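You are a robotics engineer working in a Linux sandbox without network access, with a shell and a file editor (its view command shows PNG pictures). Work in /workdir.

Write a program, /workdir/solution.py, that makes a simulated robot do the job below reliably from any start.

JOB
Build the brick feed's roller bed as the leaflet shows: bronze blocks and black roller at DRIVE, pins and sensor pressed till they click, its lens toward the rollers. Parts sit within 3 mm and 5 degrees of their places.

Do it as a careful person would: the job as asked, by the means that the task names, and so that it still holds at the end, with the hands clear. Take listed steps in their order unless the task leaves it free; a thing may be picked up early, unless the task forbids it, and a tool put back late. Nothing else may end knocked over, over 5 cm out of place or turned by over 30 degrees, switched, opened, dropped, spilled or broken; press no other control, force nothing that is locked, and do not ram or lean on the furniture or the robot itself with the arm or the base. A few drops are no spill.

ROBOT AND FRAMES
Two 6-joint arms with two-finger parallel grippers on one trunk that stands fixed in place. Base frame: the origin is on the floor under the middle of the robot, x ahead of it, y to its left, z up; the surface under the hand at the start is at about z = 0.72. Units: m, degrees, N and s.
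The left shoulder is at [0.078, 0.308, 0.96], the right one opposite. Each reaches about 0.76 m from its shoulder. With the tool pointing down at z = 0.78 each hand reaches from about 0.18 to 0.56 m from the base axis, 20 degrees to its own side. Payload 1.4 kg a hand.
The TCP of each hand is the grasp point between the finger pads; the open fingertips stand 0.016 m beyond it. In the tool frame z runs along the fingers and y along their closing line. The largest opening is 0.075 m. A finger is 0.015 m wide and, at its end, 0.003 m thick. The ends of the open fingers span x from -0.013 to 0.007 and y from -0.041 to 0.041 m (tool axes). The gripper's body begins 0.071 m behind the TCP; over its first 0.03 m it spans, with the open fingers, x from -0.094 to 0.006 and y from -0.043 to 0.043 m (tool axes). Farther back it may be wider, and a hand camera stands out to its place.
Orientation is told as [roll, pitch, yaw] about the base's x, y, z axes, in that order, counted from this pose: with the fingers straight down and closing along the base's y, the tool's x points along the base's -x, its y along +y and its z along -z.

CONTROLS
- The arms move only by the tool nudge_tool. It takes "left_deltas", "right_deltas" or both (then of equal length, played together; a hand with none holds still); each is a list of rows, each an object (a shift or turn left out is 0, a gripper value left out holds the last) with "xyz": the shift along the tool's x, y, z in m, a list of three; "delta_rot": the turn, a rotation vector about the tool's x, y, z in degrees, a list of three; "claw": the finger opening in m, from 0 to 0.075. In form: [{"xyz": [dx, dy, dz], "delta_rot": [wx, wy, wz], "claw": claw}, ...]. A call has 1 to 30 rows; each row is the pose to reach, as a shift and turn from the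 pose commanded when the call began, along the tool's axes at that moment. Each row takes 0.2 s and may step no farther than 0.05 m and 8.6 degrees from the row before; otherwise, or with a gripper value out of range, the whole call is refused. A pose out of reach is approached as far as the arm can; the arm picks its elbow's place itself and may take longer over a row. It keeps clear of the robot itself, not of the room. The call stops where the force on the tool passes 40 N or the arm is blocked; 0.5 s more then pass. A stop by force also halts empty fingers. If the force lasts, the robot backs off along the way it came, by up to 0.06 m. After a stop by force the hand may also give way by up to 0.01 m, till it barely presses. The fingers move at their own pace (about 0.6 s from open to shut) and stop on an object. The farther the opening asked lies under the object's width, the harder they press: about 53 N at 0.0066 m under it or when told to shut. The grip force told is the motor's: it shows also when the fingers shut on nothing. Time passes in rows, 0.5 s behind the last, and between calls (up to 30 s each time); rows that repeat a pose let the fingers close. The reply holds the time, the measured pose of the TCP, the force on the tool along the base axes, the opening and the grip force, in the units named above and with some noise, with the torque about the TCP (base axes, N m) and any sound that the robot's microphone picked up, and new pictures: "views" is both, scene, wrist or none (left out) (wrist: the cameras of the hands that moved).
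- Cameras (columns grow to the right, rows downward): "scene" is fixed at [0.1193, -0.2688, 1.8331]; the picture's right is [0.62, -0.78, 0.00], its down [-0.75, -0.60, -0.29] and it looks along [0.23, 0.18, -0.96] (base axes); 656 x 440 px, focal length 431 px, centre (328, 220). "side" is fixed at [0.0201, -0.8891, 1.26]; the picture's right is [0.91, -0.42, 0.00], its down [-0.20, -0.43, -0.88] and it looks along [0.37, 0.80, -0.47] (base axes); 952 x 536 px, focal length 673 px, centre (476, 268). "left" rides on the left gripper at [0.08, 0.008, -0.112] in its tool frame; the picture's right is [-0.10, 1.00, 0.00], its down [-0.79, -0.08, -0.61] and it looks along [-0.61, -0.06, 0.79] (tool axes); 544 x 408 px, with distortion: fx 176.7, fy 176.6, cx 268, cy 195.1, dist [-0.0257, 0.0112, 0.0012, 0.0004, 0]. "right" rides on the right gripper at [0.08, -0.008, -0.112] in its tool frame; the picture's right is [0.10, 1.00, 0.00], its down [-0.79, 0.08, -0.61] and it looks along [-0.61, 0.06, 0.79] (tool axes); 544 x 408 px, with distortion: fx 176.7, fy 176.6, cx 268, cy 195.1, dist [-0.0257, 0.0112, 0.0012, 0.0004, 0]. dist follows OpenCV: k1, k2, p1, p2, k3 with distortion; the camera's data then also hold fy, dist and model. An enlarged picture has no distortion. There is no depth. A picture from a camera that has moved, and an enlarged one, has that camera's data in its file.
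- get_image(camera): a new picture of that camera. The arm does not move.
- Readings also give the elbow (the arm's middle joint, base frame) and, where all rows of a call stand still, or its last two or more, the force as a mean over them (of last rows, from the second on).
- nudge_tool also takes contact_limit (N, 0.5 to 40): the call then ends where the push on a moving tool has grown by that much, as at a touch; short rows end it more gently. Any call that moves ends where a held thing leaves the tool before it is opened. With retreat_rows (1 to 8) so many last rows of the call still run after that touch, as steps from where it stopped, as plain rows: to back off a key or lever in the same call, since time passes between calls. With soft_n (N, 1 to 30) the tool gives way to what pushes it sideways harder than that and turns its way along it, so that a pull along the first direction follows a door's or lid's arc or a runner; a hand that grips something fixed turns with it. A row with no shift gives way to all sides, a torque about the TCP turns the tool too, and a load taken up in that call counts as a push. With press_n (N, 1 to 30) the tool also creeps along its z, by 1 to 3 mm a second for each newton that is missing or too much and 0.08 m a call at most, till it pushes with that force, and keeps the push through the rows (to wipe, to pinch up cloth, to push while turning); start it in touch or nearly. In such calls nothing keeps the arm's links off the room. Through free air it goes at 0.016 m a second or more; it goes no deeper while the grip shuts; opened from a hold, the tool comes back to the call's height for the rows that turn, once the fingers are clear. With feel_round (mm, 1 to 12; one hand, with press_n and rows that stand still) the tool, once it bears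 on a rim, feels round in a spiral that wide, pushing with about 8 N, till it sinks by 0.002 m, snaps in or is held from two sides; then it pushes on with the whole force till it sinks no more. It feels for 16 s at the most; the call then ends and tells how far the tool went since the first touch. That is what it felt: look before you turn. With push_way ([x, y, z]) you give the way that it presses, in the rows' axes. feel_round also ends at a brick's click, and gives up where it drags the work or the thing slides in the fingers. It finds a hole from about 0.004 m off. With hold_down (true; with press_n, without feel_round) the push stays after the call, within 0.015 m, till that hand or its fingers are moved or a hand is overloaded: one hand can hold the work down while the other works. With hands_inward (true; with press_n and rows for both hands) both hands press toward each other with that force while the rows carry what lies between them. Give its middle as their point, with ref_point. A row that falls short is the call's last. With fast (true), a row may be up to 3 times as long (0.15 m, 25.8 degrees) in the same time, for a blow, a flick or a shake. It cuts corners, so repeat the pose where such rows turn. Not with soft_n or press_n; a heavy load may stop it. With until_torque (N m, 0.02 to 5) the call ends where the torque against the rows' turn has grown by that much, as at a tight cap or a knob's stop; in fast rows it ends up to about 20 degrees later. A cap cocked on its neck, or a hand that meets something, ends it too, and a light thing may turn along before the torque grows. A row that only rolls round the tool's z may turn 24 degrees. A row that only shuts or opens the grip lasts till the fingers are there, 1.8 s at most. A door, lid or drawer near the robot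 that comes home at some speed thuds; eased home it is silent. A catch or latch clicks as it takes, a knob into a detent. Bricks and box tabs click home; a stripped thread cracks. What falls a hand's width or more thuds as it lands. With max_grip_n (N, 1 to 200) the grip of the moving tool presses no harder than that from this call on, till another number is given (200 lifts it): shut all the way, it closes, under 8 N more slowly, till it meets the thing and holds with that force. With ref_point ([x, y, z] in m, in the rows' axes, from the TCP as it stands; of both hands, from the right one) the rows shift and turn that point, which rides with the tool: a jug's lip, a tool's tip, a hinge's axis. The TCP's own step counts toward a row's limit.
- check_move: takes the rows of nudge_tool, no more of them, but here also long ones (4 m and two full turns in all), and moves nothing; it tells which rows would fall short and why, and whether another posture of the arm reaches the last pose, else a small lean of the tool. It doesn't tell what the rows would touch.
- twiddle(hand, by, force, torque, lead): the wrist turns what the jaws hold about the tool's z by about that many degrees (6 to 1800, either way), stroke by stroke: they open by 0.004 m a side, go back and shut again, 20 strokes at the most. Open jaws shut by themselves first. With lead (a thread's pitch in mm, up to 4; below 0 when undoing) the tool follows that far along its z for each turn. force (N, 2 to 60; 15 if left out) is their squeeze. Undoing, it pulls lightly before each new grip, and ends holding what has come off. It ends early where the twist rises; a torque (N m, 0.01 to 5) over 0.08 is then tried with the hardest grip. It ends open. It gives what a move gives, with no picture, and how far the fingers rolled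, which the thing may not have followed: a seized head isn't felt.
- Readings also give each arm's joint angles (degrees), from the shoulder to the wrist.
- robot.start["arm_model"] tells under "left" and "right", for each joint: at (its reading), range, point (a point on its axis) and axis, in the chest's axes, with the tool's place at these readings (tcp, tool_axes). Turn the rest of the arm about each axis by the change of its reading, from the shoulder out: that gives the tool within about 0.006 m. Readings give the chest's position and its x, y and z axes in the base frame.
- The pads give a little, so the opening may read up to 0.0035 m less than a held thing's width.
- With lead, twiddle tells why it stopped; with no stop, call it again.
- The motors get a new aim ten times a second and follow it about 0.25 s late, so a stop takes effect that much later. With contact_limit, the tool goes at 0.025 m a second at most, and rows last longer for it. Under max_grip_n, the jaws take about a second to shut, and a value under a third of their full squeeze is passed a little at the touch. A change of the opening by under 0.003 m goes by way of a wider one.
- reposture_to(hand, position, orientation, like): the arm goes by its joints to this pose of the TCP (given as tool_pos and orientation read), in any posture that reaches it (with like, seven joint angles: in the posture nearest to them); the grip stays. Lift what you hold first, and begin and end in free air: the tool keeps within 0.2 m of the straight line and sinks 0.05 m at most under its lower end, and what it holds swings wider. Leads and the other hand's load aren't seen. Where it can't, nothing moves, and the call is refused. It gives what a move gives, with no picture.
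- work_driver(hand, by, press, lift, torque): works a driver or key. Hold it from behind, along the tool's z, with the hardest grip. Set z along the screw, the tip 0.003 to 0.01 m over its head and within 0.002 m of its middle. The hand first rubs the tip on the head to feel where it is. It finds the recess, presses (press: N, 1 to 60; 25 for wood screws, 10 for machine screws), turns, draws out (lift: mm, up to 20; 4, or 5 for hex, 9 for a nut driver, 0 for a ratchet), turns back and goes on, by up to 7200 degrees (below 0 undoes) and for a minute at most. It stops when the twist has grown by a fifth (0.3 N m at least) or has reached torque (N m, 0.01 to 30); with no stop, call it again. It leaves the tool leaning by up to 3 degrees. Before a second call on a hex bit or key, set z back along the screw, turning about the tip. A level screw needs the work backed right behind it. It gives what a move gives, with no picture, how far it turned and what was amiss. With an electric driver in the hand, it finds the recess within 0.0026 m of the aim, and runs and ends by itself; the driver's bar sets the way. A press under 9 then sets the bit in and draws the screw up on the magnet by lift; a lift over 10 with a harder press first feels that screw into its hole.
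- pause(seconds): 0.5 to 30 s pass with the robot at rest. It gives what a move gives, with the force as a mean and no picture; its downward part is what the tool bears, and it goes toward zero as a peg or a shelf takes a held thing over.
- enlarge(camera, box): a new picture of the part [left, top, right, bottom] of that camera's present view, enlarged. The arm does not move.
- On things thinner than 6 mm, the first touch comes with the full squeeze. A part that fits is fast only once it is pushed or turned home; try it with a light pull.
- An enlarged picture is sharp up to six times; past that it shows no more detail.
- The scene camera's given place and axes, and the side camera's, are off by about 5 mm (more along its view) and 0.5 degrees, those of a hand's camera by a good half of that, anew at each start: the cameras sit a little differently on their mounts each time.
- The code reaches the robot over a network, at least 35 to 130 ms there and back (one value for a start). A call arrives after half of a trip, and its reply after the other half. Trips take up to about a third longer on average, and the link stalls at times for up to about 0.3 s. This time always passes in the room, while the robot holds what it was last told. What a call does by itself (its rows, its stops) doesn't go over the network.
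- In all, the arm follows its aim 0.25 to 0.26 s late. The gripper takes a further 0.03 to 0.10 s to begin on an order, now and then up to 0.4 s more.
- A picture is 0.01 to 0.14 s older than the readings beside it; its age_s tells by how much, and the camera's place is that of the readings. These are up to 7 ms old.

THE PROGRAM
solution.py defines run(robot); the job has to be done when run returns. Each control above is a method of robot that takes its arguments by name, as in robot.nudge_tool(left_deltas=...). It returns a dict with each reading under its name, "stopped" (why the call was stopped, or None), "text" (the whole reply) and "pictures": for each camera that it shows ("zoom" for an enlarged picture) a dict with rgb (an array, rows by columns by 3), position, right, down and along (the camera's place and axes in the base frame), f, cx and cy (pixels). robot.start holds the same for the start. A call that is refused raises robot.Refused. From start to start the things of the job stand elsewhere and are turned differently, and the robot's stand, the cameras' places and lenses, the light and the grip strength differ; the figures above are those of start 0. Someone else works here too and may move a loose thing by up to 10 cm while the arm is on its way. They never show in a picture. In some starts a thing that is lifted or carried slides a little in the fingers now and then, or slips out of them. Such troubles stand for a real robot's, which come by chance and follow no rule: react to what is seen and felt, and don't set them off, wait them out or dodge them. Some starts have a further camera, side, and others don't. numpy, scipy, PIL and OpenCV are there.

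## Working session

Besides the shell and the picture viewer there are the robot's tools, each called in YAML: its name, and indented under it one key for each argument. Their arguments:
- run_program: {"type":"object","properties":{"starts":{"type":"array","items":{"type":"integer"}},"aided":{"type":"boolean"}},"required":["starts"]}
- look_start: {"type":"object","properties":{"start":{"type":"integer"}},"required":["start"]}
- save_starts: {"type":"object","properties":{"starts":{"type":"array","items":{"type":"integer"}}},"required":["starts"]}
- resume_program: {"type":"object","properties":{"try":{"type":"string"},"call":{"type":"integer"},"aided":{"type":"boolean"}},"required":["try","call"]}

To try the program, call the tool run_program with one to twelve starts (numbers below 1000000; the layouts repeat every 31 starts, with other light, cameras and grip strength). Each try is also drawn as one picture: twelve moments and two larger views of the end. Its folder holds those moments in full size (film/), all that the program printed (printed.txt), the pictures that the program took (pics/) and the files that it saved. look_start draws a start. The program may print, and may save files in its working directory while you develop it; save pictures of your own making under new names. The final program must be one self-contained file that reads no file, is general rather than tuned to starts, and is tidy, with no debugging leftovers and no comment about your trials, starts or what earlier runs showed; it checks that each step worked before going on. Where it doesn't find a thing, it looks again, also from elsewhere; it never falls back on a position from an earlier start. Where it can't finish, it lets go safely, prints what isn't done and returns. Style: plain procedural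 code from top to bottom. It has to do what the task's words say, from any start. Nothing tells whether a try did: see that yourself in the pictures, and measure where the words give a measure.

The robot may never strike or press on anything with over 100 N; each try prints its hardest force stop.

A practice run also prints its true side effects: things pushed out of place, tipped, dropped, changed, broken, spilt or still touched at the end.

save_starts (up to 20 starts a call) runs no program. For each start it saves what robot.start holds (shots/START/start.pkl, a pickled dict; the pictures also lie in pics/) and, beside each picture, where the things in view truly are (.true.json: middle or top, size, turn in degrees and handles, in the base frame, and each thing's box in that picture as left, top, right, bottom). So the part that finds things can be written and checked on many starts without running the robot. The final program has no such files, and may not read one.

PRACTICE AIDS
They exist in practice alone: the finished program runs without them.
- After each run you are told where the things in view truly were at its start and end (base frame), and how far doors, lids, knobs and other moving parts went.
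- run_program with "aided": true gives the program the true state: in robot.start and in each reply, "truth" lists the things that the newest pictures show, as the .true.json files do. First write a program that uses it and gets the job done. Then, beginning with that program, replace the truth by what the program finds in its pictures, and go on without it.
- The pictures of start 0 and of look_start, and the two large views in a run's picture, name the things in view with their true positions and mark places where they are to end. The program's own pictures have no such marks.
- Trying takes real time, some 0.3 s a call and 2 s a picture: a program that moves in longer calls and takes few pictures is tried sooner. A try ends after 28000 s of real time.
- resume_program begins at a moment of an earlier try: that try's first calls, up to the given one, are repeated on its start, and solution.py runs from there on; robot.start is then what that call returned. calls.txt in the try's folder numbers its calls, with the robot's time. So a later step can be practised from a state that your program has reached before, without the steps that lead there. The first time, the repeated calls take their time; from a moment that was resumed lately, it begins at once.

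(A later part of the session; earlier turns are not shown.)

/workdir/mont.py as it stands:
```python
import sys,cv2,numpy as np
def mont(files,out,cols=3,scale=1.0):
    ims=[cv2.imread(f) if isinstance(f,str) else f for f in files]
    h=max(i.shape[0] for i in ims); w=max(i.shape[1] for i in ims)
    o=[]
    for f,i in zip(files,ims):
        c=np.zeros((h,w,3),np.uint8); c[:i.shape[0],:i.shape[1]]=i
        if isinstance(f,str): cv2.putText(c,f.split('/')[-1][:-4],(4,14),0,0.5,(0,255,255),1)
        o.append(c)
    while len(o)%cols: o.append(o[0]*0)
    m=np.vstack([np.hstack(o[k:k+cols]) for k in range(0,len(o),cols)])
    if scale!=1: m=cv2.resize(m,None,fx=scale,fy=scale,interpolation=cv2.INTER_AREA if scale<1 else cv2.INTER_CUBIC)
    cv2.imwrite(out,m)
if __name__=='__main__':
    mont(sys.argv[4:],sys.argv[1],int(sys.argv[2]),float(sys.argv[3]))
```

```bash
cd /workdir; head -c 29000 src/job.py
```

```text
# ------------------------------------------------------------------ taking a part

# For each family: how wide a close view of it is (mm), how much of its outline must show in one, and how hard it is gripped (N).
VIEW_SIZE = {"block": 70, "pin": 75, "sensor": 85, "roller": 230, "bar": 230}
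LEAST_SHARE = {"block": 0.62, "pin": 0.58, "sensor": 0.5, "roller": 0.52, "bar": 0.6}
GRIP = {"block": 40, "pin": 40, "sensor": 40, "roller": 50, "bar": 50}


def backed_off(tool, millimetres):
    """The tool pose drawn back upward, between the planes of its fingers."""
    return pose(unit(EZ - tool[2, 1] * tool[:3, 1]) * millimetres * MM) @ tool


def held_pose(hand):
    return true_pose(hand) @ ARMS[hand]["grip"]


def lens_faced(view, hand, T):
    """The sensor's pose T, or the one like it that has the lens where the view shows red."""
    per_mm = pixels_per_mm(view, T[:3, 3])
    red = grown(colour_masks(view, hand)["red"], 1.2 * per_mm)
    worth = np.where(red, 1.0, -1.0 * ~silhouette(view, [(fingers_shape(ARMS[hand]["width"] - 1.5), true_pose(hand))], per_mm))
    poses = [T @ turn(EZ, a) @ flip for flip in (UPRIGHT, OVER) for a in (0, 90, 180, 270)]
    areas = [(stencil(view, KINDS["sensor"], P, (np.zeros(2), red.shape[::-1]), 1)["red"] * worth).sum() / per_mm ** 2 for P in poses]
    log("lens", np.array(areas))
    return poses[int(np.argmax(areas))] if max(areas) > areas[0] + 8 else T


def look_at(robot, hand, thing, mm, least):
    """Looks at a loose part that is known to about so many millimetres. False if it isn't there like that."""
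    T, shape, kind = thing["T"], thing["shape"], family(thing["kind"])
    flat = kind in ("roller", "bar") or abs(corners_of(shape, T)[:, 2].min() - BENCH) < 3 * MM and np.abs(T[2, :3]).max() > 0.995
    tilt, yaw = 1 if flat else 3 * mm, min(2.5 * mm, 60 * mm * MM / shape["radius"])
    view = close_view(robot, hand, carry(T, shape["middle"]), VIEW_SIZE[kind] + 15 * mm)
    spread = spread_in(spread_of((mm, mm, 0.7 if flat else mm), (tilt, tilt, yaw)), pose(T[:3, 3]), T)
    seen = sight(hand, view, thing, spread, LEAST_SHARE[kind] + least, 2 if flat else 5)
    if seen and kind == "sensor":
        thing["T"] = lens_faced(view, hand, thing["T"])
    return seen


def squared(name, grip):
    """A part's pose in the fingers, turned and centred so that both pads lie flat on it."""
    middle, axes = KINDS[name]["shape"]["middle"], grip[:3, :3]
    axes = Rotation.align_vectors([EY], [axes @ closing_axis(name, grip)])[0].as_matrix() @ axes
    return pose(carry(grip, middle) * (1, 0, 1) - axes @ middle, axes)


def look_in_hand(robot, hand, *guesses):
    """Finds how the held part sits in the fingers. False if it can't be made out."""
    arm, tool = ARMS[hand], true_pose(hand)
    thing, guesses, fits = arm["held"], [arm["grip"], *guesses], []
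    view = close_view(robot, hand, carry(held_pose(hand), thing["shape"]["middle"]), VIEW_SIZE[family(thing["kind"])])
    swung = [shift(z=10) @ turn(EY, swing) @ shift(z=-10) @ arm["grip"] for swing in (20, -20, 45, -45)]
    least = LEAST_SHARE[family(thing["kind"])]
    flat = [(1, 0.35, squared(thing["kind"], arm["grip"]))] * int(thing["shape"]["radius"] < 0.05)
    for play, skew, grip in flat + [(1, 1.5, grip) for grip in guesses] + [(3, 4.5, grip) for grip in guesses + swung]:
        spread = spread_in(spread_of((1.5 * play, 0.6 * play, 1.5 * play), (skew, 3 * play, skew)), shift(z=10), grip)
        seen, _, share = locate(view, thing["shape"], tool @ grip, spread, in_the_way(hand, thing), 3 * play)
        fits.append((share + 0.04 * (skew < 1), seen))
        if share > least + (0.2 if skew < 1 else 0.11):
            break
    share, seen = max(fits, key=lambda fit: fit[0])
    if share > least:
        seen = lens_faced(view, hand, seen) if thing["kind"] == "sensor" else seen
        note("in hand", inverse(held_pose(hand)) @ seen, seen)
        arm["grip"], thing["T"] = inverse(tool) @ seen, seen
    return share > least


def check_hold(robot, hand, *guesses):
    if not look_in_hand(robot, hand, *guesses):
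        raise Mishap(f"a {ARMS[hand]['held']['kind']} is not in the fingers as it should be")


def look_again(robot, hand, thing):
    """Searches round a part that is not as it was believed to be."""
    WORLD["things"] = without(WORLD["things"], thing)
    if not search_near(robot, hand, thing["kind"], thing["T"][:3, 3], 150 + 1.5 * VIEW_SIZE[family(thing["kind"])]):
        WORLD["mirages"].append(thing)
        raise Mishap(f"a {thing['kind']} is not where it was")


def pick(robot, thing, to_go, rough):
    """Takes a part in the way that is cheapest to finish from. Gives the hand that holds it, or None if it needs a new plan."""
    name, (planned, hand, tool, width, opening) = thing["kind"], best_grasp(thing, to_go, rough)
    arm = ARMS[hand]
    bring_up(robot, hand)
    WORLD["trying"] = tool
    travel(robot, hand, backed_off(tool, 55), opening)
    if not look_at(robot, hand, thing, 2.5, 0.06):
        WORLD["shunned"].append(tool)
        return look_again(robot, hand, thing)
    cost, hand, tool, width, opening = best_grasp(thing, to_go, rough, [hand], tool)
    log("TAKE", hand, cost, "lean", np.arccos(-tool[2, 2]) / DEG, "cant", np.arcsin(tool[2, 1]) / DEG, "open", opening, "q", joints_to(hand, tool))
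    if cost > planned + 1.5 and (not np.isfinite(cost) or best_grasp(thing, to_go, rough)[0] < cost - 1):
        return None
    grasp = inverse(thing["T"]) @ tool
    travel(robot, hand, backed_off(tool, 55), opening, needless=15)
    glide(robot, hand, backed_off(tool, 28), claw=opening)
    look_at(robot, hand, thing, 1.5, 0)
    if np.linalg.norm(pose_twist(inverse(tool) @ thing["T"] @ grasp)[3:]) > 40 * DEG:
        return None
    tool = WORLD["trying"] = thing["T"] @ grasp
    settle(robot, hand, backed_off(tool, 22), (1.3, 1.3, 5))
    glide(robot, hand, backed_off(tool, 1), 0.2)
    settle(robot, hand, tool, (2, 2, 1.6), 3)
    note("grasp miss", inverse(tool) @ true_pose(hand), tool)
    squeeze(robot, hand, 0, max_grip_n=GRIP[family(name)])
    if not width - 4.5 < arm["width"] < opening - 3:
        raise Mishap(f"the fingers missed a {name}")
    as_it_lay = inverse(true_pose(hand)) @ thing["T"]
    arm.update(held=thing, grip=squared(name, as_it_lay), taken_at=true_pose(hand))
    glide(robot, hand, raised(true_pose(hand), 35))
    check_hold(robot, hand, as_it_lay)
    return hand


def drag(robot, thing):
    """Draws a part that can't be gripped where it lies toward open bench, under the shut fingertips."""
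    cost, hand, tool, tip, step = best_drag(thing)
    if not np.isfinite(cost):
        raise Mishap(f"a {thing['kind']} can't be reached")
    log("DRAG", hand, cost, "lean", np.arccos(-tool[2, 2]) / DEG, "step", step / MM, "q", joints_to(hand, tool))
    bring_up(robot, hand)
    WORLD["shunned"].append(tool)
    for height, mm in ((45, 2.5), (20, 1.5)):
        (travel if height > 20 else glide)(robot, hand, raised(tool, height), claw=30)
        before = top_of(thing)
        if not look_at(robot, hand, thing, mm, 0):
            return look_again(robot, hand, thing)
        tool = pose(top_of(thing) - before) @ tool
    glide(robot, hand, raised(tool, 10), claw=0)
    settle(robot, hand, raised(tool, 6), (1.5, 1.5, 3))
    bear(robot, hand, raised(tool, -2), -1.5 * EZ, tip)
    log("drag from", (true_pose(hand)[:3, 3] - tool[:3, 3]) / MM, ARMS[hand]["force"])
    bear(robot, hand, pose(step) @ raised(tool, -2), 1.5 * (unit(step) - EZ), tip, 14)
    log("drag to", (true_pose(hand)[:3, 3] - tool[:3, 3]) / MM, ARMS[hand]["force"])
    glide(robot, hand, raised(true_pose(hand), 40), 0.3)
    squeeze(robot, hand, 45)
    survey(robot)


# ------------------------------------------------------------------ putting a part down

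def let_go(robot, hand):
    arm = ARMS[hand]
    ease(robot, hand)
    arm["held"]["T"], arm["held"] = held_pose(hand), None
    squeeze(robot, hand, min(arm["width"] + 9, 75), max_grip_n=200)
    glide(robot, hand, backed_off(true_pose(hand), 35), 0.3)


def put_down(robot, hand, T):
    """Sets the held part down at the pose T."""
    arm, thing = ARMS[hand], ARMS[hand]["held"]
    WORLD["trying"] = T @ inverse(arm["grip"])
    travel(robot, hand, backed_off(WORLD["trying"], 40))
    look_in_hand(robot, hand)
    glide(robot, hand, backed_off(T @ inverse(arm["grip"]), 7), 0.3)
    bear(robot, hand, raised(T, -1) @ inverse(arm["grip"]), -EZ, arm["grip"][:3, 3])
    note("set down", inverse(T) @ held_pose(hand), T)
    let_go(robot, hand)
    thing["T"] = righted(thing, corners_of(thing["shape"], T)[:, 2].min())


def righted(thing, level):
    """The resting pose that a part falls to on a level."""
    T, kind = thing["T"], family(thing["kind"])
    ups = [unit(T[2, :3] * ((1, 1, 0) if kind == "pin" else (0, 1, 1)))] if kind in ("pin", "roller") else [*np.eye(3), *-np.eye(3)]
    up = max(ups, key=lambda u: u @ T[2, :3])
    return resting(thing["shape"], pose(T[:3, 3], Rotation.align_vectors([EZ], [T[:3, :3] @ up])[0].as_matrix() @ T[:3, :3]), level)


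# ------------------------------------------------------------------ putting a part in

# For each family (mm): how far below its middle it goes in first and how far to each side, how high over its seat it is when it
# meets the frame, and under what height it has entered.
ENTRY = {"block": (12.75, 0, 25.7, 21.5), "roller": (0, 0, 26, 14.5), "bar": (4.8, 60, 7.5, 3.8), "pin": (28, 0, 19.5, 12), "sensor": (20.6, 0, 9.6, 5.5)}
CLICKING = ("pin", "sensor")


def look_at_frame(robot, hand, point):
    """Makes the arm's model right round a point of the frame."""
    return any(sight(hand, close_view(robot, hand, point, size), WORLD["frame"], spread_of(0.05, 0.02), 0.55) for size in (170, 330))


def press_down(robot, hand, tool, point, forces):
    """Presses harder and harder at a point of the tool, until something snaps home or the arm can do no more."""
    try:
        for force in forces:
            if not WORLD["snapped"]:
                bear(robot, hand, tool, -force * EZ, point)
                log("press", force, (true_pose(hand)[:3, 3] - tool[:3, 3]) / MM, "F", ARMS[hand]["force"])
    except Mishap:
        command(robot, hand, ARMS[hand]["q"])
    bear(robot, hand, tool, -0.5 * EZ, point)


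def entry_tool(hand, entry, height, aside, leaning=1.0):
    """The tool pose that holds the part's nose so many millimetres over and beside its seat."""
    axes = entry["upright"][:3, :3] @ Rotation.from_rotvec(entry["lean"] * leaning).as_matrix()
    return pose(entry["seat"] + (height * EZ + aside) * MM - axes @ entry["nose"], axes) @ inverse(ARMS[hand]["grip"])


def entry_miss(hand, entry):
    """How far the held part's nose is from its seat, counting the higher end of a long part (mm)."""
    T = held_pose(hand)
    return (carry(T, entry["nose"]) - entry["seat"]) / MM + entry["span"] * abs(T[2, 0]) * EZ


def push_in(robot, hand, entry, height, aside, force, leaning=1.0):
    """Pushes the held part toward a height over its seat. Gives the height that it gets to."""
    bear(robot, hand, entry_tool(hand, entry, height, aside, leaning), force, carry(ARMS[hand]["grip"], entry["nose"]), 6)
    log("push", height, np.array(force), "->", entry_miss(hand, entry), "F", ARMS[hand]["force"])
    return entry_miss(hand, entry)[2]


def peck(robot, hand, entry, aside):
    """Lowers the held part once. Blocks and rollers come down with their low end clear of the wall and slide up to it. True if it enters."""
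    top, deep, side = entry["top"], entry["deep"], entry["side"]
    settle(robot, hand, entry_tool(hand, entry, top + 5, aside + 3 * side), (1.2 if side.any() else 0.8, 0.8, 2.5))
    log("hover", aside, entry_miss(hand, entry), "F", ARMS[hand]["force"], "turn", pose_twist(true_pose(hand) @ inverse(entry_tool(hand, entry, top, aside)))[3:] / DEG)
    for weight in (0, 0.7, 1.4):
        height = push_in(robot, hand, entry, top - 3, aside + 3 * side, -weight * EZ)
        if height < top - 0.3:
            break
    for sideways, down in ((0.7, 1.0), (1.2, 2.0 if side.any() else 3.0)):
        off = (entry_miss(hand, entry) - aside) * (1, 1, 0)
        way = side if side.any() else unit(off) * (np.linalg.norm(off) > 1.2 and height > top - 4)
        if way.any() and height > deep:
            height = push_in(robot, hand, entry, top - 1.5 if height > top - 4 else height, aside, -sideways * way - (0.3 + weight) * EZ)
        if height > deep:
            height = push_in(robot, hand, entry, min(top - 6.3, deep + 1), aside, -0.4 * way - (down + weight / 2) * EZ)
    return height < deep


def try_in(robot, hand, place, release, attempt):
    """Pecks round the place with the held part, turned as in the pose release, and sinks it in. True if it is in."""
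    arm, name = ARMS[hand], ARMS[hand]["held"]["kind"]
    kind = family(name)
    if kind in ("block", "sensor"):
        place, release = (turned(T, EZ, (0, 2, -2)[attempt]) for T in (place, release))
    upright = nearest_alike(name, place, release)
    below, span, top, deep = ENTRY[kind]
    nose, lean = -below * MM * EZ * np.sign(upright[2, 2] + 1e-6), pose_twist(inverse(upright) @ release)[3:]
    side = unit(np.cross(upright[:3, :3] @ lean, EZ)) * {"block": 1, "roller": -1}.get(kind, 0)
    entry = dict(upright=upright, lean=lean, nose=nose, seat=carry(upright, nose), span=span, top=top, side=side,
                 deep=deep + (kind == "bar") * 3.5 * np.linalg.norm(lean))
    WORLD.update(trying=entry_tool(hand, entry, top, 0), snapped=False)
    if travel(robot, hand, entry_tool(hand, entry, top + 25, 0), needless=32):
        look_at_frame(robot, hand, entry["seat"])
    glide(robot, hand, entry_tool(hand, entry, top + 9, 3 * side))
    look_at_frame(robot, hand, entry["seat"])
    check_hold(robot, hand)
    if np.linalg.norm(pose_twist(inverse(true_pose(hand)) @ entry_tool(hand, entry, top, 0))[3:]) > 25 * DEG:
        return False
    glide(robot, hand, entry_tool(hand, entry, top + 6, 3 * side))
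    way = np.cross(side, EZ) if side.any() else unit((entry["seat"] - (true_pose(hand) @ arm["mount"])[:3, 3]) * (1, 1, 0))
    angles = (0, 180) if side.any() else np.array((180, 0, 90, 270)) + 45 * attempt
    if not any(peck(robot, hand, entry, aside) for aside in [0 * EZ] + [(2.3 + 0.8 * attempt) * carry(turn(EZ, a), way) for a in angles]):
        return False
    aside = entry_miss(hand, entry) * (1, 1, 0)
    if kind == "block":
        for leaning, sideways in ((0.3, 0), (-0.3, 0.5), (0.5, -0.5)):
            if push_in(robot, hand, entry, 13, aside, sideways * side - (1 + 2 * abs(sideways)) * EZ, leaning) < 17.5:
                break
    elif kind in CLICKING:
        if np.linalg.norm(aside) < 6:
            press_down(robot, hand, entry_tool(hand, entry, 1, aside, 0.3), carry(arm["grip"], nose), (3, 7, 11, 15))
        if WORLD["snapped"]:
            return True
        look_at_frame(robot, hand, entry["seat"])
    else:
        push_in(robot, hand, entry, 0, aside, -EZ, kind == "bar")
    if kind == "roller":
        entry.update(span=70, deep=8)
    look_in_hand(robot, hand)
    log("in at", entry_miss(hand, entry))
    miss = entry_miss(hand, entry)
    return miss[2] < entry["deep"] + (-1 if kind == "block" else 1) and np.linalg.norm(miss[:2]) < (3.5 if kind in CLICKING else 7)


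def work_in(robot, hand, place, maps):
    """Works the held part into its place, in a new way each time it sticks."""
    name = ARMS[hand]["held"]["kind"]
    goals = release_poses(name, place)
    for attempt in range(3):
        k, cost = best_release(hand, goals, maps)
        if not np.isfinite(cost):
            break
        release = goals[k][0]
        log("PUT", hand, cost, inverse(WORLD["frame"]["T"]) @ release, "q", joints_to(hand, release @ inverse(ARMS[hand]["grip"])))
        if try_in(robot, hand, place, release, attempt):
            return
        goals[k] = (release, goals[k][1] + 0.15)
    raise Mishap(f"a {name} does not go in")


def seat_gap(robot, hand, thing, place):
    """Looks at a part that was let into its place. Gives how far it is from sitting there (mm); depth counts less, as it shows less."""
    name, shape, kind = thing["kind"], thing["shape"], family(thing["kind"])
    place = nearest_alike(name, place, thing["T"])
    look_at_frame(robot, hand, place[:3, 3])
    view, fits = close_view(robot, hand, place[:3, 3] + 5 * MM * EZ, VIEW_SIZE[kind] + 25), []
    for T, mm, degrees in ((raised(place, 1), (0.7, 0.7, 4), 1.5), (thing["T"], (3, 3, 7), min(8, 0.25 / shape["radius"]))):
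        fits.append(locate(view, shape, T, spread_in(spread_of(mm, degrees), pose(T[:3, 3]), T), in_the_way(hand, thing), 4))
    thing["T"], _, share = fits[int(fits[1][2] > fits[0][2] + 0.05)]
    note("seat", inverse(place) @ thing["T"], place)
    if share < LEAST_SHARE[kind]:
        raise Mishap(f"a {name} is not in its place")
    ends = min(shape["radius"], 0.07) * np.array([EX, -EX] if kind in ("bar", "roller") else [EZ / 2, -EZ / 2] if kind == "pin" else [EX / 2, -EX / 2, EY / 2, -EY / 2])
    off, ray = (carry(thing["T"], ends) - carry(place, ends)) / MM, unit(place[:3, 3] - view["T"][:3, 3])
    return np.linalg.norm(off - 0.55 * np.outer(off @ ray, ray), axis=1).max()


def press_home(robot, hand, thing, place):
    """Presses a part into its seat with the fingertips."""
    kind, top = family(thing["kind"]), top_of(thing)
    opening = 14 * (kind == "block")
    tools, tips = fingertip_poses(pose(top, place[:3, :3] if kind == "block" else np.eye(3)), (90, 270) if kind == "block" else range(0, 360, 15), range(-20, 46, 5))
    costs = tool_costs(hand, raised(tools, 3), opening, obstacles(thing))[0] + np.abs(tools[:, 2, 0] + 0.17) / 2
    if np.isfinite(costs.min()):
        tool, tip = tools[costs.argmin()], tips[costs.argmin()]
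        log("HOME", hand, costs.min(), "q", joints_to(hand, tool))
        travel(robot, hand, raised(tool, 25), opening)
        look_at_frame(robot, hand, top)
        settle(robot, hand, raised(tool, 5), (0.8, 0.8, 2.5))
        press_down(robot, hand, raised(tool, -3), tip, (1.5, 6, 11, 16, 21) if kind in CLICKING else (1.5, 4))
        glide(robot, hand, raised(tool, 35), 0.3, claw=45)


def seat(robot, hand, thing, place):
    """Lets go of a part that has entered its place, and makes sure of it. From then on it counts as a piece of the frame."""
    let_go(robot, hand)
    gap = seat_gap(robot, hand, thing, place)
    for _ in range(2):
        log("gap", gap, WORLD["snapped"])
        over_it = gap < 15 and np.linalg.norm(thing["T"][:2, 3] - place[:2, 3]) < 4.5 * MM
        if over_it and (not WORLD["snapped"] if family(thing["kind"]) in CLICKING else gap > 2.2):
            press_home(robot, hand, thing, place)
            gap = seat_gap(robot, hand, thing, place)
    if gap < 2.6 or gap < 4 and WORLD["snapped"] and family(thing["kind"]) in CLICKING:
        thing["T"], frame = place, WORLD["frame"]
        frame["shape"] = joined(solids([frame, thing]), frame["T"])
        WORLD.update(things=without(WORLD["things"], thing), built=WORLD["built"] + [thing])
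        log("BUILT", thing["kind"])


# ------------------------------------------------------------------ the job

STEPS = ["bronze block", "nylon block", "drive roller", "steel roller", "bar", "pin", "sensor"]


def move_one(robot, name):
    """Brings one part of a kind into its place, or a step nearer to it."""
    if not of_kind(WORLD["things"], name):
        search_bench(robot, name)
    thing, cost, to_go, rough, stops, onward = best_plan(name)
    if cost > 9:
        return drag(robot, thing)
    hand = pick(robot, thing, to_go, rough)
    if hand is None:
        return
    maps, places = obstacles(thing), open_places(name)
    direct, place = min(((best_release(hand, release_poses(name, place), maps)[1] + 0.3 * (place[0, 3] < WORLD["frame"]["T"][0, 3]), place)
                         for place in places), key=lambda pair: pair[0])
    if direct > 1.6:
        if not len(stops):
            _, stops, onward = ways_on(name, places, maps, 2)
        stop, roundabout = best_stopover(hand, stops, onward, maps)
        log("direct", direct, "roundabout", roundabout)
        if roundabout < direct:
            return put_down(robot, hand, stop)
    work_in(robot, hand, place, maps)
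    seat(robot, hand, thing, place)


def free_hand(robot, hand):
    """Gets a hand empty and clear of everything after a mishap."""
    arm = ARMS[hand]
    command(robot, hand, in_range(arm["q"] + arm["droop"]))
    if not arm["held"]:
        squeeze(robot, hand, min(arm["width"] + 6, 75), max_grip_n=200)
    glide(robot, hand, raised(true_pose(hand), 35), 0.3, contact_limit=30)
    command(robot, hand, in_range(arm["q"] + arm["droop"]))
    if arm["width"] < 3:
        arm["held"] = None
    if arm["held"]:
        look_in_hand(robot, hand)
        name, maps = arm["held"]["kind"], obstacles(arm["held"])
        stops = stopovers(name, maps, rests_of(name))
        stop, cost = best_stopover(hand, stops, [T[2, 2] < 0.9 for T in stops], maps)
        back = family(name) in ("roller", "bar") and arm["taken_at"][2, 3] < BENCH + 0.035 or not np.isfinite(cost)
        put_down(robot, hand, arm["taken_at"] @ arm["grip"] if back else stop)


def clear_hands(robot):
    for hand, arm in ARMS.items():
        if arm["held"] or np.abs(arm["q"] - PARKED).max() > 6:
            free_hand(robot, hand)
        park(robot, hand)


def build(robot):
    """Fits the parts in the leaflet's order. After a mishap it frees the hands and surveys the bench anew."""
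    fresh = bool(WORLD["things"])
    for name in dev_steps(STEPS):
        moves, mishaps = 0, 0
        while len(of_kind(WORLD["built"], name)) < KINDS[name]["count"]:
            moves += 1
            if moves > 8 + 6 * KINDS[name]["count"] or mishaps > 4 + KINDS[name]["count"]:
                return
            try:
                WORLD["trying"] = None
                if not fresh:
                    if "ground" in WORLD:
                        clear_hands(robot)
                    survey(robot)
                    fresh = True
                move_one(robot, name)
                checkpoint()
            except (Mishap, robot.Refused) as mishap:
                print("Trying again:", mishap)
                log("MISHAP", mishap)
                WORLD["shunned"] += [WORLD["trying"]] * (WORLD["trying"] is not None)
                fresh, mishaps = False, mishaps + 1


def run(robot):
    if not resume():
        for hand in SIDE:
            wake(robot, hand)
    build(robot)
    for _ in range(3):
        try:
            clear_hands(robot)
            break
        except (Mishap, robot.Refused) as mishap:
            print("Trying again:", mishap)
    left = {name: KINDS[name]["count"] - len(of_kind(WORLD["built"], name)) for name in STEPS}
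    print("Not done: " + ", ".join(f"{count} x {name}" for name, count in left.items() if count) if any(left.values()) else "The roller bed is built.")
```

```bash
cd /workdir; grep -v "  see" runs/018_start11/log.txt | cut -c1-260 | head -230
```

```text
2   > nudge_tool l {'views': 'wrist'} F [ 0.8  0.3 -0.2] w 75.20 g 0.00  
6   > nudge_tool r {'views': 'wrist'} F [ 1.   0.4 -0.3] w 74.90 g 0.00  
22 plan bronze block 0 0.29 [343.1 194.2 732.4]
32 TAKE left 0.31 lean 20.30 cant -0.04 open 34.90 q [ 15.8  26.7 129.8  16.3  71.1 -82.1]
36 grasp miss [-0.7 -0.4  0.4 -0.   0.2 -0. ]
37   > nudge_tool l {'max_grip_n': 40} F [-0.6 -0.8  1.6] w 18.00 g 34.60  
39 in hand [-0.8 -0.1  0.8  1.  -0.3 -0.2]
39 PUT left 0.28 [-70.   90.   61.8  -4.7  -4.7  89.9] q [ 32.2  49.5  75.2  35.5  76.1 -60.5]
44 in hand [-0.6  0.2 -0.7  0.   0.1  0. ]
50 hover [0. 0. 0.] [-2.8 -0.1 30.7] F [-0.7  0.5 -1.3] turn [ 0.1 -0.1 -0.1]
51 push 22.70 [0. 0. 0.] -> [-1.1 -0.8 23.8] F [-0.1  0.2  0.5]
52 push 24.20 [ 0.7  0.  -0.3] -> [ 1.9  1.8 22.6] F [-1.7  0.7 -1.2]
53 push 19.40 [ 0.4  0.  -1. ] -> [ 1.1  0.4 15.9] F [-2.2  1.5 -0.1]
54 push 13 [-0. -0. -1.] -> [1.5 1.3 9.2] F [-2.1  0.2 -0.6]
55 in hand [ 0.3 -0.2  0.2 -0.   0.  -0. ]
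55 in at [1.7 1.1 9.5]
57   > nudge_tool l {'max_grip_n': 200} F [0.3 0.3 1. ] w 27.20 g 0.10  
60 seat [ 0.2 -0.3 -0.7  0.5 -0.   0.2]
60 gap 0.54 False
60 gap 0.54 False
60 BUILT bronze block
60 checkpoint
60 plan bronze block 0 0.90 [403.8 226.2 732.5]
62 TAKE left 0.86 lean 35.19 cant 0.22 open 42.50 q [  2.   28.4 131.5  -3.6  61.4 -57. ]
66 grasp miss [-0.2 -0.5  1.4  0.  -0.1 -0. ]
67   > nudge_tool l {'max_grip_n': 40} F [ 0.1 -0.6  1.5] w 29.30 g 33.60  
69 in hand [-0.4 -0.6  0.1 -0.2 -0.4 -0.1]
69 PUT left 0.57 [70.  90.  61.8 -4.7 -4.7 89.9] q [ 29.8  66.2  48.6  24.5 109.2  19.8]
75 in hand [ 0.3  0.4 -0.1  0.1  0.4  0. ]
76 hover [0. 0. 0.] [-3.3  0.3 31.6] F [ 2.2 -0.2 -0.8] turn [0.3 0.2 0.1]
77 push 22.70 [0. 0. 0.] -> [-0.9 -0.9 23.5] F [ 0.2 -0.1 -0.5]
78 push 24.20 [ 0.7  0.  -0.3] -> [ 2.7  0.5 25.9] F [-2.1  1.7 -0.2]
79 push 19.40 [ 0.4  0.  -1. ] -> [ 0.9  0.2 19.1] F [-0.1 -0.6 -0.2]
80 push 13 [-0. -0. -1.] -> [ 2.6 -0.5 11.5] F [-3.6  2.2 -0.1]
81 in hand [-0.3  0.   0.4  0.1  0.7 -0. ]
81 in at [ 2.1 -0.4 11.9]
83   > nudge_tool l {'max_grip_n': 200} F [-1.9  0.8  0.4] w 38.40 g 0.10  
86 seat [ 0.5 -0.2 -0.   0.1 -0.   0.1]
86 gap 0.41 False
86 gap 0.41 False
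86 BUILT bronze block
86 checkpoint
86 plan nylon block 0 0.34 [583.2 204.5 732.8]
88 TAKE left 0.35 lean 30.32 cant 0.12 open 34.90 q [ 12.8  54.5  80.3  13.7 104.9  20.7]
94 grasp miss [ 1.5 -0.   0.4 -0.  -0.5  0.1]
95   > nudge_tool l {'max_grip_n': 40} F [ 1.6 -1.4 -0.7] w 17.90 g 33.70  
97 in hand [ 0.2 -0.1  0.6  0.1  0.1  0.1]
97 PUT left 0.30 [-70.   30.   61.8   4.7  -4.7 -89.9] q [ 35.2  52.6  71.6  29.3  69.6 -56.1]
102 in hand [-1.  -0.2 -0.   0.1  0.2 -0.6]
106 hover [0. 0. 0.] [-2.8 -0.2 30.6] F [ 0.   1.4 -0.2] turn [-0.1 -0.1  0. ]
107 push 22.70 [0. 0. 0.] -> [-2.2 -1.  25. ] F [-2.1  1.3  2.7]
108 push 24.20 [ 0.7  0.  -0.3] -> [ 2.5  1.7 22.5] F [-2.2  0.6 -0.1]
109 push 19.40 [ 0.4  0.  -1. ] -> [ 0.7  0.3 17.6] F [-1.7  1.2  0.7]
110 push 13 [-0. -0. -1.] -> [1.4 0.8 9.5] F [-1.3  1.1  0. ]
111 in hand [ 0.2  0.3 -0.5  0.2 -0.1  0.2]
111 in at [1.6 1.2 9. ]
113   > nudge_tool l {'max_grip_n': 200} F [-0.3  0.2 -0.4] w 26.80 g 0.10  
116 seat [-0.3  0.1  0.1 -0.1 -0.  -0. ]
116 gap 0.28 False
116 gap 0.28 False
116 BUILT nylon block
116 checkpoint
116 plan nylon block 0 0.42 [643.3 247.9 732.7]
118 TAKE left 0.43 lean 40.47 cant 0.38 open 34.90 q [ 3.9 58.8 77.4 -0.2 86.3 -9.3]
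122 grasp miss [-0.5 -0.6  1.4  0.1 -0.1 -0.2]
123   > nudge_tool l {'max_grip_n': 40} F [-0.5 -0.8  0.2] w 17.40 g 34.30  
125 in hand [ 0.5 -0.6 -0.1 -0.1 -0.  -0.4]
125 PUT left 0.34 [-70.  -30.   61.8  -4.7  -4.7  89.9] q [ 37.8  55.8  68.9  20.3  63.4 -50.1]
130 in hand [-0.4 -0.3  0.   0.   0.1  0.2]
131 hover [0. 0. 0.] [-2.3  0.4 31.6] F [ 0.4  0.2 -0.8] turn [-0.1 -0.2  0.1]
132 push 22.70 [0. 0. 0.] -> [-2.4 -0.3 25.4] F [-0.9 -0.6 -0.7]
133 push 24.20 [ 0.7  0.  -0.3] -> [ 3.1  1.2 23.8] F [-2.6  1.9 -0.3]
134 push 19.40 [ 0.4  0.  -1. ] -> [ 2.5  1.6 18.7] F [0.1 0.4 0.2]
135 push 13 [-0. -0. -1.] -> [ 2.4  1.5 10.2] F [-1.5  0.4  0.7]
136 in hand [-0.3  0.3  0.1 -0.  -0.1 -0.1]
136 in at [ 2.1  1.8 10.2]
138   > nudge_tool l {'max_grip_n': 200} F [ 0.7 -1.2 -0.4] w 26.90 g 0.10  
141 seat [ 0.1 -0.   0.  -0.2 -0.1 -0.1]
141 gap 0.13 False
141 gap 0.13 False
141 BUILT nylon block
141 checkpoint
141 plan nylon block 0 0.67 [531.7 253.5 732.8]
143 TAKE left 0.68 lean 50.87 cant 0.31 open 46.40 q [ 11.5  41.8 122.6 -35.4 112.1  14.7]
148 grasp miss [ 0.5 -0.6  0.4 -0.1 -0.1  0. ]
149   > nudge_tool l {'max_grip_n': 40} F [-0.3  0.1  0.1] w 29.10 g 37.60  
151 in hand [-0.1 -0.  -0.8 -0.   0.5 -0. ]
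151 PUT left 0.55 [-70.  -90.   61.8  -4.7  -4.7  89.9] q [ 56.7  64.8  59.5  11.5 134.7  36.2]
157 in hand [-0.6 -0.2  0.   0.  -0.2 -0.1]
158 hover [0. 0. 0.] [-3.2 -0.  31.3] F [-1.6  4.9  0.9] turn [-0.   0.3  0.2]
159 push 22.70 [0. 0. 0.] -> [-2.9 -0.6 24.6] F [-2.7  4.   1.6]
160 push 24.20 [ 0.7  0.  -0.3] -> [ 1.9  0.2 26. ] F [-1.3  1.9 -0.1]
161 push 19.40 [ 0.4  0.  -1. ] -> [ 0.1 -0.2 19.5] F [-0.3  0.5  0.7]
162 push 13 [-0. -0. -1.] -> [ 0.7  0.  16.7] F [-0.5  0.6  2.5]
163 in hand [ 0.5 -0.1  0.1  0.   0.1  0.1]
163 in at [ 1.2 -0.1 16.8]
165   > nudge_tool l {'max_grip_n': 200} F [ 0.6  0.7 -0.2] w 38.00 g 0.10  
168 seat [-0.6  0.   0.1 -0.  -0.8 -0.8]
168 gap 0.37 False
168 gap 0.37 False
168 BUILT nylon block
168 checkpoint
168 plan nylon block 0 0.70 [469.5 209.6 732.9]
171 TAKE left 0.71 lean 45.35 cant 0.38 open 46.40 q [ 18.3  34.4 132.6 -32.4 111.   17.2]
175 grasp miss [-1.1  0.4  0.1  0.2  0.2 -0.1]
176   > nudge_tool l {'max_grip_n': 40} F [-1.1 -0.4  1.6] w 28.70 g 34.10  
178 in hand [ 0.2 -0.3  0.1 -0.2  0.7 -0.7]
178 PUT left 0.61 [70.  30.  61.8 -4.7 -4.7 89.9] q [ 36.9  69.   49.6  12.1 119.2  21.8]
184 in hand [-0.5 -1.5  0.1 -0.1  0.4 -0.2]
185 hover [0. 0. 0.] [-3.1 -0.5 30.9] F [ 2.3 -1.  -0.8] turn [ 0.  -0.  -0.1]
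186 push 22.70 [0. 0. 0.] -> [-2.5  0.5 24.3] F [-1.2  1.3  0.6]
187 push 24.20 [ 0.7  0.  -0.3] -> [ 2.1  0.  26.5] F [ 0.  -1.2  3.1]
188 push 19.40 [ 0.4  0.  -1. ] -> [ 0.7  0.6 16.5] F [ 1.  -1.8  1.9]
189 push 13 [-0. -0. -1.] -> [ 0.4 -0.4 15.3] F [-3.   1.7  1.3]
190 in hand [ 0.7  1.5 -0.3  0.1  0.1  0.2]
190 in at [ 1.2  1.1 15. ]
192   > nudge_tool l {'max_grip_n': 200} F [ 2.4 -1.1 -0.1] w 37.70 g 0.20  
195 seat [-0.1 -0.3  0.4  0.1 -0.3  0. ]
195 gap 0.52 False
195 gap 0.52 False
195 BUILT nylon block
195 checkpoint
195 plan nylon block 0 3.65 [643.1 195.6 732.8]
195 plan nylon block 1 1.57 [643.1 195.6 732.8]
197 TAKE left 1.58 lean 40.67 cant 0.24 open 46.40 q [10.2 59.6 75.8 -0.1 91.9 -2.7]
204 grasp miss [ 0.   1.5 -0.4  0.3 -0.   0.2]
205   > nudge_tool l {'max_grip_n': 40} F [-1.4  0.4  1.2] w 29.20 g 38.00  
207 in hand [-0.1 -0.2 -0.6 -0.4  0.4 -0.2]
207 direct inf roundabout 1.50
209 in hand [-0.6 -0.5  0.1 -0.2  0.1  0.1]
211 set down [-0.1  1.2 -0.2  0.2  0.   0.2]
213   > nudge_tool l {'max_grip_n': 200} F [-0.5 -0.1 -0.6] w 38.30 g 0.00  
214 checkpoint
214 plan nylon block 0 0.42 [360.2  71.  732.8]
226 TAKE right 0.46 lean 31.04 cant 0.27 open 46.40 q [ 48.   49.4  89.7  15.9  72.1 -39.8]
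231 grasp miss [-0.6  0.  -0.6  0.  -0.2  0.4]
232   > nudge_tool r {'max_grip_n': 40} F [-1.  -1.   0.3] w 29.20 g 33.50  
234 in hand [-0.  -0.5  0.6 -0.5 -0.1  0.4]
234 PUT right 0.96 [ 70.  -90.   61.8   4.7  -4.7 -89.9] q [ 18.   58.4  63.3  21.5 103.2  13.5]
239 in hand [-0.8 -0.1 -0.8  0.1  0.2 -0.2]
245 hover [0. 0. 0.] [-1.2  1.4 31.9] F [-0.5 -0.5 -1.6] turn [ 0.1 -0.4  0.1]
246 push 22.70 [0. 0. 0.] -> [-1.1  0.7 23.8] F [ 0.9 -0.2  1.7]
247 push 24.20 [ 0.7  0.  -0.3] -> [ 0.8 -1.  22.9] F [-2.   0.4  1.4]
248 push 19.40 [ 0.4  0.  -1. ] -> [ 0.2  0.2 17.4] F [ 0.2 -0.3  1.5]
249 push 13 [-0. -0. -1.] -> [ 0.3  0.3 15.8] F [-3.1 -0.6  2.4]
250 in hand [ 0.4  0.1  0.3 -0.1 -0.1  0. ]
250 in at [ 0.7  0.4 16. ]
252   > nudge_tool r {'max_grip_n': 200} F [ 1.3  0.8 -0.5] w 38.40 g 0.00  
255 seat [ 0.1  0.2 -0.1  0.  -0.1  0. ]
255 gap 0.19 False
255 gap 0.19 False
255 BUILT nylon block
255 checkpoint
255 plan nylon block 0 inf [777.5 202.9 732.7]
255 plan nylon block 1 inf [777.5 202.9 732.7]
255 plan nylon block 2 4.67 [777.5 202.9 732.7]
261 MISHAP a nylon block is not where it was
263   > nudge_tool l {'max_grip_n': 200} F [-2.3 -0.1  0.8] w 61.10 g 0.00  
264   > nudge_tool l {'contact_limit': 30} F [-1.5  0.2 -0.2] w 61.10 g 0.10  
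281 plan nylon block 0 inf [427.6 117.4 732.7]
281 plan nylon block 1 inf [427.6 117.4 732.7]
281 plan nylon block 2 3.56 [427.6 117.4 732.7]
285 MISHAP a nylon block is not where it was
287   > nudge_tool l {'max_grip_n': 200} F [-1.3 -0.1  0.5] w 46.50 g 0.10  
288   > nudge_tool l {'contact_limit': 30} F [ 0.3 -0.1 -0.9] w 46.50 g 0.20  
313 plan nylon block 0 inf [462.3  60.5 757. ]
313 plan nylon block 1 inf [462.3  60.5 757. ]
313 plan nylon block 2 4.36 [462.3  60.5 757. ]
316 checkpoint
316 plan nylon block 0 inf [ 729.  -140.2  728.8]
316 plan nylon block 1 inf [ 729.  -140.2  728.8]
316 plan nylon block 2 inf [ 729.  -140.2  728.8]
316 MISHAP a nylon block can't be reached
318   > nudge_tool l {'max_grip_n': 200} F [ 0.7  0.  -0.8] w 64.00 g 0.10  
319   > nudge_tool l {'contact_limit': 30} F [ 1.7 -0.3 -0.7] w 64.00 g 0.10  
344 plan nylon block 0 inf [458.6  66.6 762.3]
344 plan nylon block 1 inf [458.6  66.6 762.3]
344 plan nylon block 2 3.21 [458.6  66.6 762.3]
347 MISHAP a nylon block is not where it was
349   > nudge_tool l {'max_grip_n': 200} F [ 0.  -0.6 -0.2] w 46.00 g 0.00  
350   > nudge_tool l {'contact_limit': 30} F [ 0.5 -0.4 -0.5] w 46.00 g 0.20  
369 plan nylon block 0 inf [516.1  51.  735.3]
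369 plan nylon block 1 inf [516.1  51.  735.3]
369 plan nylon block 2 3.22 [516.1  51.  735.3]
372 checkpoint
372 plan nylon block 0 5.90 [499.4  52.4 739.3]
372 plan nylon block 1 4.15 [499.4  52.4 739.3]
374 TAKE left 7.52 lean 10.06 cant 0.55 open 42.00 q [30.  65.5 52.1 51.1 97.6 36.2]
386 grasp miss [ 2.5 -1.6 28.  -0.5 -1.  -0.2]
387   > nudge_tool l {'max_grip_n': 40} F [0.2 0.2 7.5] w 0.00 g 15.80  
387 MISHAP the fingers missed a nylon block
389   > nudge_tool l {'max_grip_n': 200} F [-3.   2.1  9.1] w 6.00 g 1.00  
390   > nudge_tool l {'contact_limit': 30} F [-1.6  0.5 -0.1] w 5.90 g 0.10  
415 plan nylon block 0 inf [461.7  68.4 760.7]
415 plan nylon block 1 inf [461.7  68.4 760.7]
415 plan nylon block 2 2.94 [461.7  68.4 760.7]
418 checkpoint
418 plan nylon block 0 inf [ 728.5 -208.   729.1]
418 plan nylon block 1 inf [ 728.5 -208.   729.1]
418 plan nylon block 2 inf [ 728.5 -208.   729.1]
418 MISHAP a nylon block can't be reached
420   > nudge_tool l {'max_grip_n': 200} F [-0.5 -0.8  0.5] w 37.50 g 0.00  
421   > nudge_tool l {'contact_limit': 30} F [ 0.6  0.3 -1. ] w 37.50 g 0.10  
446 plan nylon block 0 inf [353.4 328.7 733.5]
446 plan nylon block 1 inf [353.4 328.7 733.5]
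446 plan nylon block 2 inf [353.4 328.7 733.5]
446 DRAG left 5.13 lean 10.00 step [ -9.1 -33.8   0. ] q [ -2.9  24.3 128.1  24.6  81.  -97.1]
449 MISHAP a nylon block is not where it was
451   > nudge_tool l {'max_grip_n': 200} F [-0.5  0.5 -1.5] w 36.00 g 0.10  
452   > nudge_tool l {'contact_limit': 30} F [ 0.8 -0.7 -0.7] w 36.00 g 0.10  
477 plan nylon block 0 inf [459.1  66.1 761.2]
477 plan nylon block 1 inf [459.1  66.1 761.2]
477 plan nylon block 2 3.96 [459.1  66.1 761.2]
480 MISHAP a nylon block is not where it was
482   > nudge_tool l {'max_grip_n': 200} F [0.1 0.9 0.6] w 44.00 g 0.10  
483   > nudge_tool l {'contact_limit': 30} F [ 0.2 -0.3 -0.1] w 44.00 g 0.00  
500 plan nylon block 0 inf [ 769.3 -599.   728.9]
500 plan nylon block 1 inf [ 769.3 -599.   728.9]
500 plan nylon block 2 inf [ 769.3 -599.   728.9]
500 MISHAP a nylon block can't be reached
516 plan nylon block 0 inf [497.8 -10.3 741.6]
516 plan nylon block 1 inf [497.8 -10.3 741.6]
516 plan nylon block 2 6.42 [497.8 -10.3 741.6]
518 TAKE left 5.14 lean 48.10 cant 2.77 open 49.40 q [ 25.9  53.9  87.    7.4  50.  -58. ]
525 grasp miss [-0.1 -0.2  0.3 -0.2 -0.2 -0.1]
526   > nudge_tool l {'max_grip_n': 40} F [-3.4  1.9  1.7] w 15.90 g 33.50  
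528 in hand [-5.7 -3.1 -6.7 20.3 -2.  -2.3]
528 direct inf roundabout 1.49
530 in hand [ -4.   -2.4  11.4 -31.5  54.8   0.3]
533   > nudge_tool l {} F [-0.5 -1.1 -1.9] w 15.80 g 33.20 STOP the left forearm leant on something, up to 14 N | stops so far: 1, the hardest at 45 N | stopped in row 5 (left hand): the force on the tool passed its limit at 45 N (the readings are from after t
```

```bash
cd /workdir; awk '$1>=255 && $1<=265' runs/018_start11/log.txt | cut -c1-220; ls runs/018_start11 | grep -E "^o02(5[5-9]|6)"; ls runs/018_start11/pics | awk -F_ '$1>=255 && $1<=282' | grep png | tr '\n' ' '; sed -n 254,266p runs/018_start11/calls.txt | cut -c1-200; grep -v "  see" runs/018_start11/log.txt | cut -c1-300 | tail -n +231; cat rs.py; cat dev.py
```

```text
255   see block 0.95 [ 0.1  0.2 -1.1  0.  -0.1  0. ]
255   see block 0.95 [ -0.8  -1.  -18.6   0.    2.    0.4]
255 seat [ 0.1  0.2 -0.1  0.  -0.1  0. ]
255 gap 0.19 False
255 gap 0.19 False
255 BUILT nylon block
255 checkpoint
255 plan nylon block 0 inf [777.5 202.9 732.7]
255 plan nylon block 1 inf [777.5 202.9 732.7]
255 plan nylon block 2 4.67 [777.5 202.9 732.7]
260   see block 0.36 [10.7  1.1 11.8  0.   0.8  4.6]
261 MISHAP a nylon block is not where it was
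263   > nudge_tool l {'max_grip_n': 200} F [-2.3 -0.1  0.8] w 61.10 g 0.00  
264   > nudge_tool l {'contact_limit': 30} F [-1.5  0.2 -0.2] w 61.10 g 0.10  
o0255_4_block.jpg
o0255_5_block.jpg
o0260_6_block.jpg
257_zoom.png 260_zoom.png 262_zoom.png 264_zoom.png 266_zoom.png 268_zoom.png 275_zoom.png 277_zoom.png 279_zoom.png 280_zoom.png 254 817.9 s enlarge
255 822.4 s enlarge
256 859.0 s nudge_tool
257 860.4 s nudge_tool
258 869.0 s nudge_tool
259 871.4 s nudge_tool
260 871.8 s enlarge
261 876.2 s enlarge
262 907.0 s reposture_to
263 913.7 s nudge_tool
264 917.2 s nudge_tool
265 918.4 s reposture_to
266 926.1 s nudge_tool
533 MISHAP stopped in row 5 (left hand): the force on the tool passed its limit at 45 N (the readings are from after the stop); the commanded pose is now the measured one
533 MISHAP it found no way there; nothing moved
533 end 4089.42
exec(open('dev.py').read())
import zlib
def state(run,call):
    n=max(int(os.path.basename(f)[5:-2]) for f in glob.glob(f'runs/{run}/state*.z') if int(os.path.basename(f)[5:-2])<=call)
    W,A,_=pickle.loads(zlib.decompress(open(f'runs/{run}/state{n}.z','rb').read())); WORLD.clear(); WORLD.update(W); ARMS.update(A)
    for t in WORLD['things']+WORLD['built']+WORLD['mirages']: t['shape']=FRAME if t['kind']=='frame' else KINDS[t['kind']]['shape']
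    fr=WORLD['frame']=WORLD['things'][0]
    for t in WORLD['built']: fr['shape']=joined(solids([fr,t]),fr['T'])
def pics(run,a,b):
    calls=[int(l.split()[0]) for l in open(f'runs/{run}/calls.txt') if l.split()[-1]=='enlarge']
    files=sorted(glob.glob(f'runs/{run}/pics/*zoom.png'),key=lambda f:int(os.path.basename(f).split('_')[0])); assert len(calls)==len(files),(len(calls),len(files))
    return [f for c,f in zip(calls,files) if a<=c<=b]
def resurvey(run,a,b):
    v=stitch([loadp(f) for f in pics(run,a,b)]); g=globals(); g['park']=lambda *a:None; g['scene_view']=lambda r:v
    for h in SIDE: ARMS[h].update(q=PARKED,held=None)
    survey(None); return v
def around(v,p,mm=110,scale=2):
    u=project(v,np.array(p)); r=int(mm*pixels_per_mm(v,np.array(p))); im=draw(v,solids(WORLD['things'][1:]),scale=1); x,y=u.astype(int)
    return cv2.resize(im[max(y-r,0):y+r,max(x-r,0):x+r],None,fx=scale,fy=scale,interpolation=cv2.INTER_CUBIC)
import json,pickle,glob,sys,time,os
for _f in ('geo','see','arm','things','survey','room','motion','scene','plan','job'):
    if os.path.exists(f'/workdir/src/{_f}.py'): exec(compile(open(f'/workdir/src/{_f}.py').read(),f'src/{_f}.py','exec'))
from mont import mont
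np.set_printoptions(suppress=True,linewidth=200,precision=2)
def loadp(f):
    c=json.load(open(f[:-4]+'.json')); c['rgb']=cv2.imread(f)[:,:,::-1].copy(); return c
def load(f): return make_view(loadp(f))
def draw(view,things,others=(),scale=1.5,col=(0,0,255),im=None,gamma=1):
    if im is None: im=cv2.resize((255*(view['rgb'][:,:,::-1]/255.)**gamma).astype(np.uint8),None,fx=scale,fy=scale,interpolation=cv2.INTER_CUBIC)
    for k,(s,T) in enumerate(things):
        l=outline(view,s,T,list(others)+[t for j,t in enumerate(things) if j!=k],3000)
        for u in l['uv']:
            x,y=np.round((u+.5)*scale-.5).astype(int); im[y,x]=col
    return im
STARTS=range(20)
def log(*a): pass
def fake(s):
    "world from the stored survey of a start"
    WORLD.clear(); WORLD.update({'bench colour':{},'built':[],'shunned':[],'mirages':[],'snapped':False})
    v=pickle.load(open(f'/tmp/sv{s}.pkl','rb')); v['T'],F,th=pickle.load(open(f'/tmp/th{s}.pkl','rb'))
    for t in th: t['shape']=KINDS[t['kind']]['shape']
    WORLD['frame']={'kind':'frame','shape':FRAME,'T':F}; WORLD['things']=[WORLD['frame']]+th
    for h in SIDE: ARMS[h]={'q':PARKED,'model':np.zeros(18),'held':None}
    tr=json.load(open(glob.glob(f'shots/{s}/pics/*scene*.true.json')[0])); tr=tr['things'] if isinstance(tr,dict) else tr
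    off=np.median([min((x['T'][:3,3]-t['centre'] for x in th),key=np.linalg.norm) for t in tr],0)
    for h in SIDE: ARMS[h]['model'][15:17]=off[:2]/MM
    v.update(blind=arm_pixels(v),known=False); WORLD['overview']=v; map_ground(); return v
def hmap():
    h=obstacles()[150:900,150:1450,1]; return cv2.applyColorMap(np.clip(np.sqrt(h)*24,0,255).astype(np.uint8),cv2.COLORMAP_TURBO)[::-1,::-1]
```

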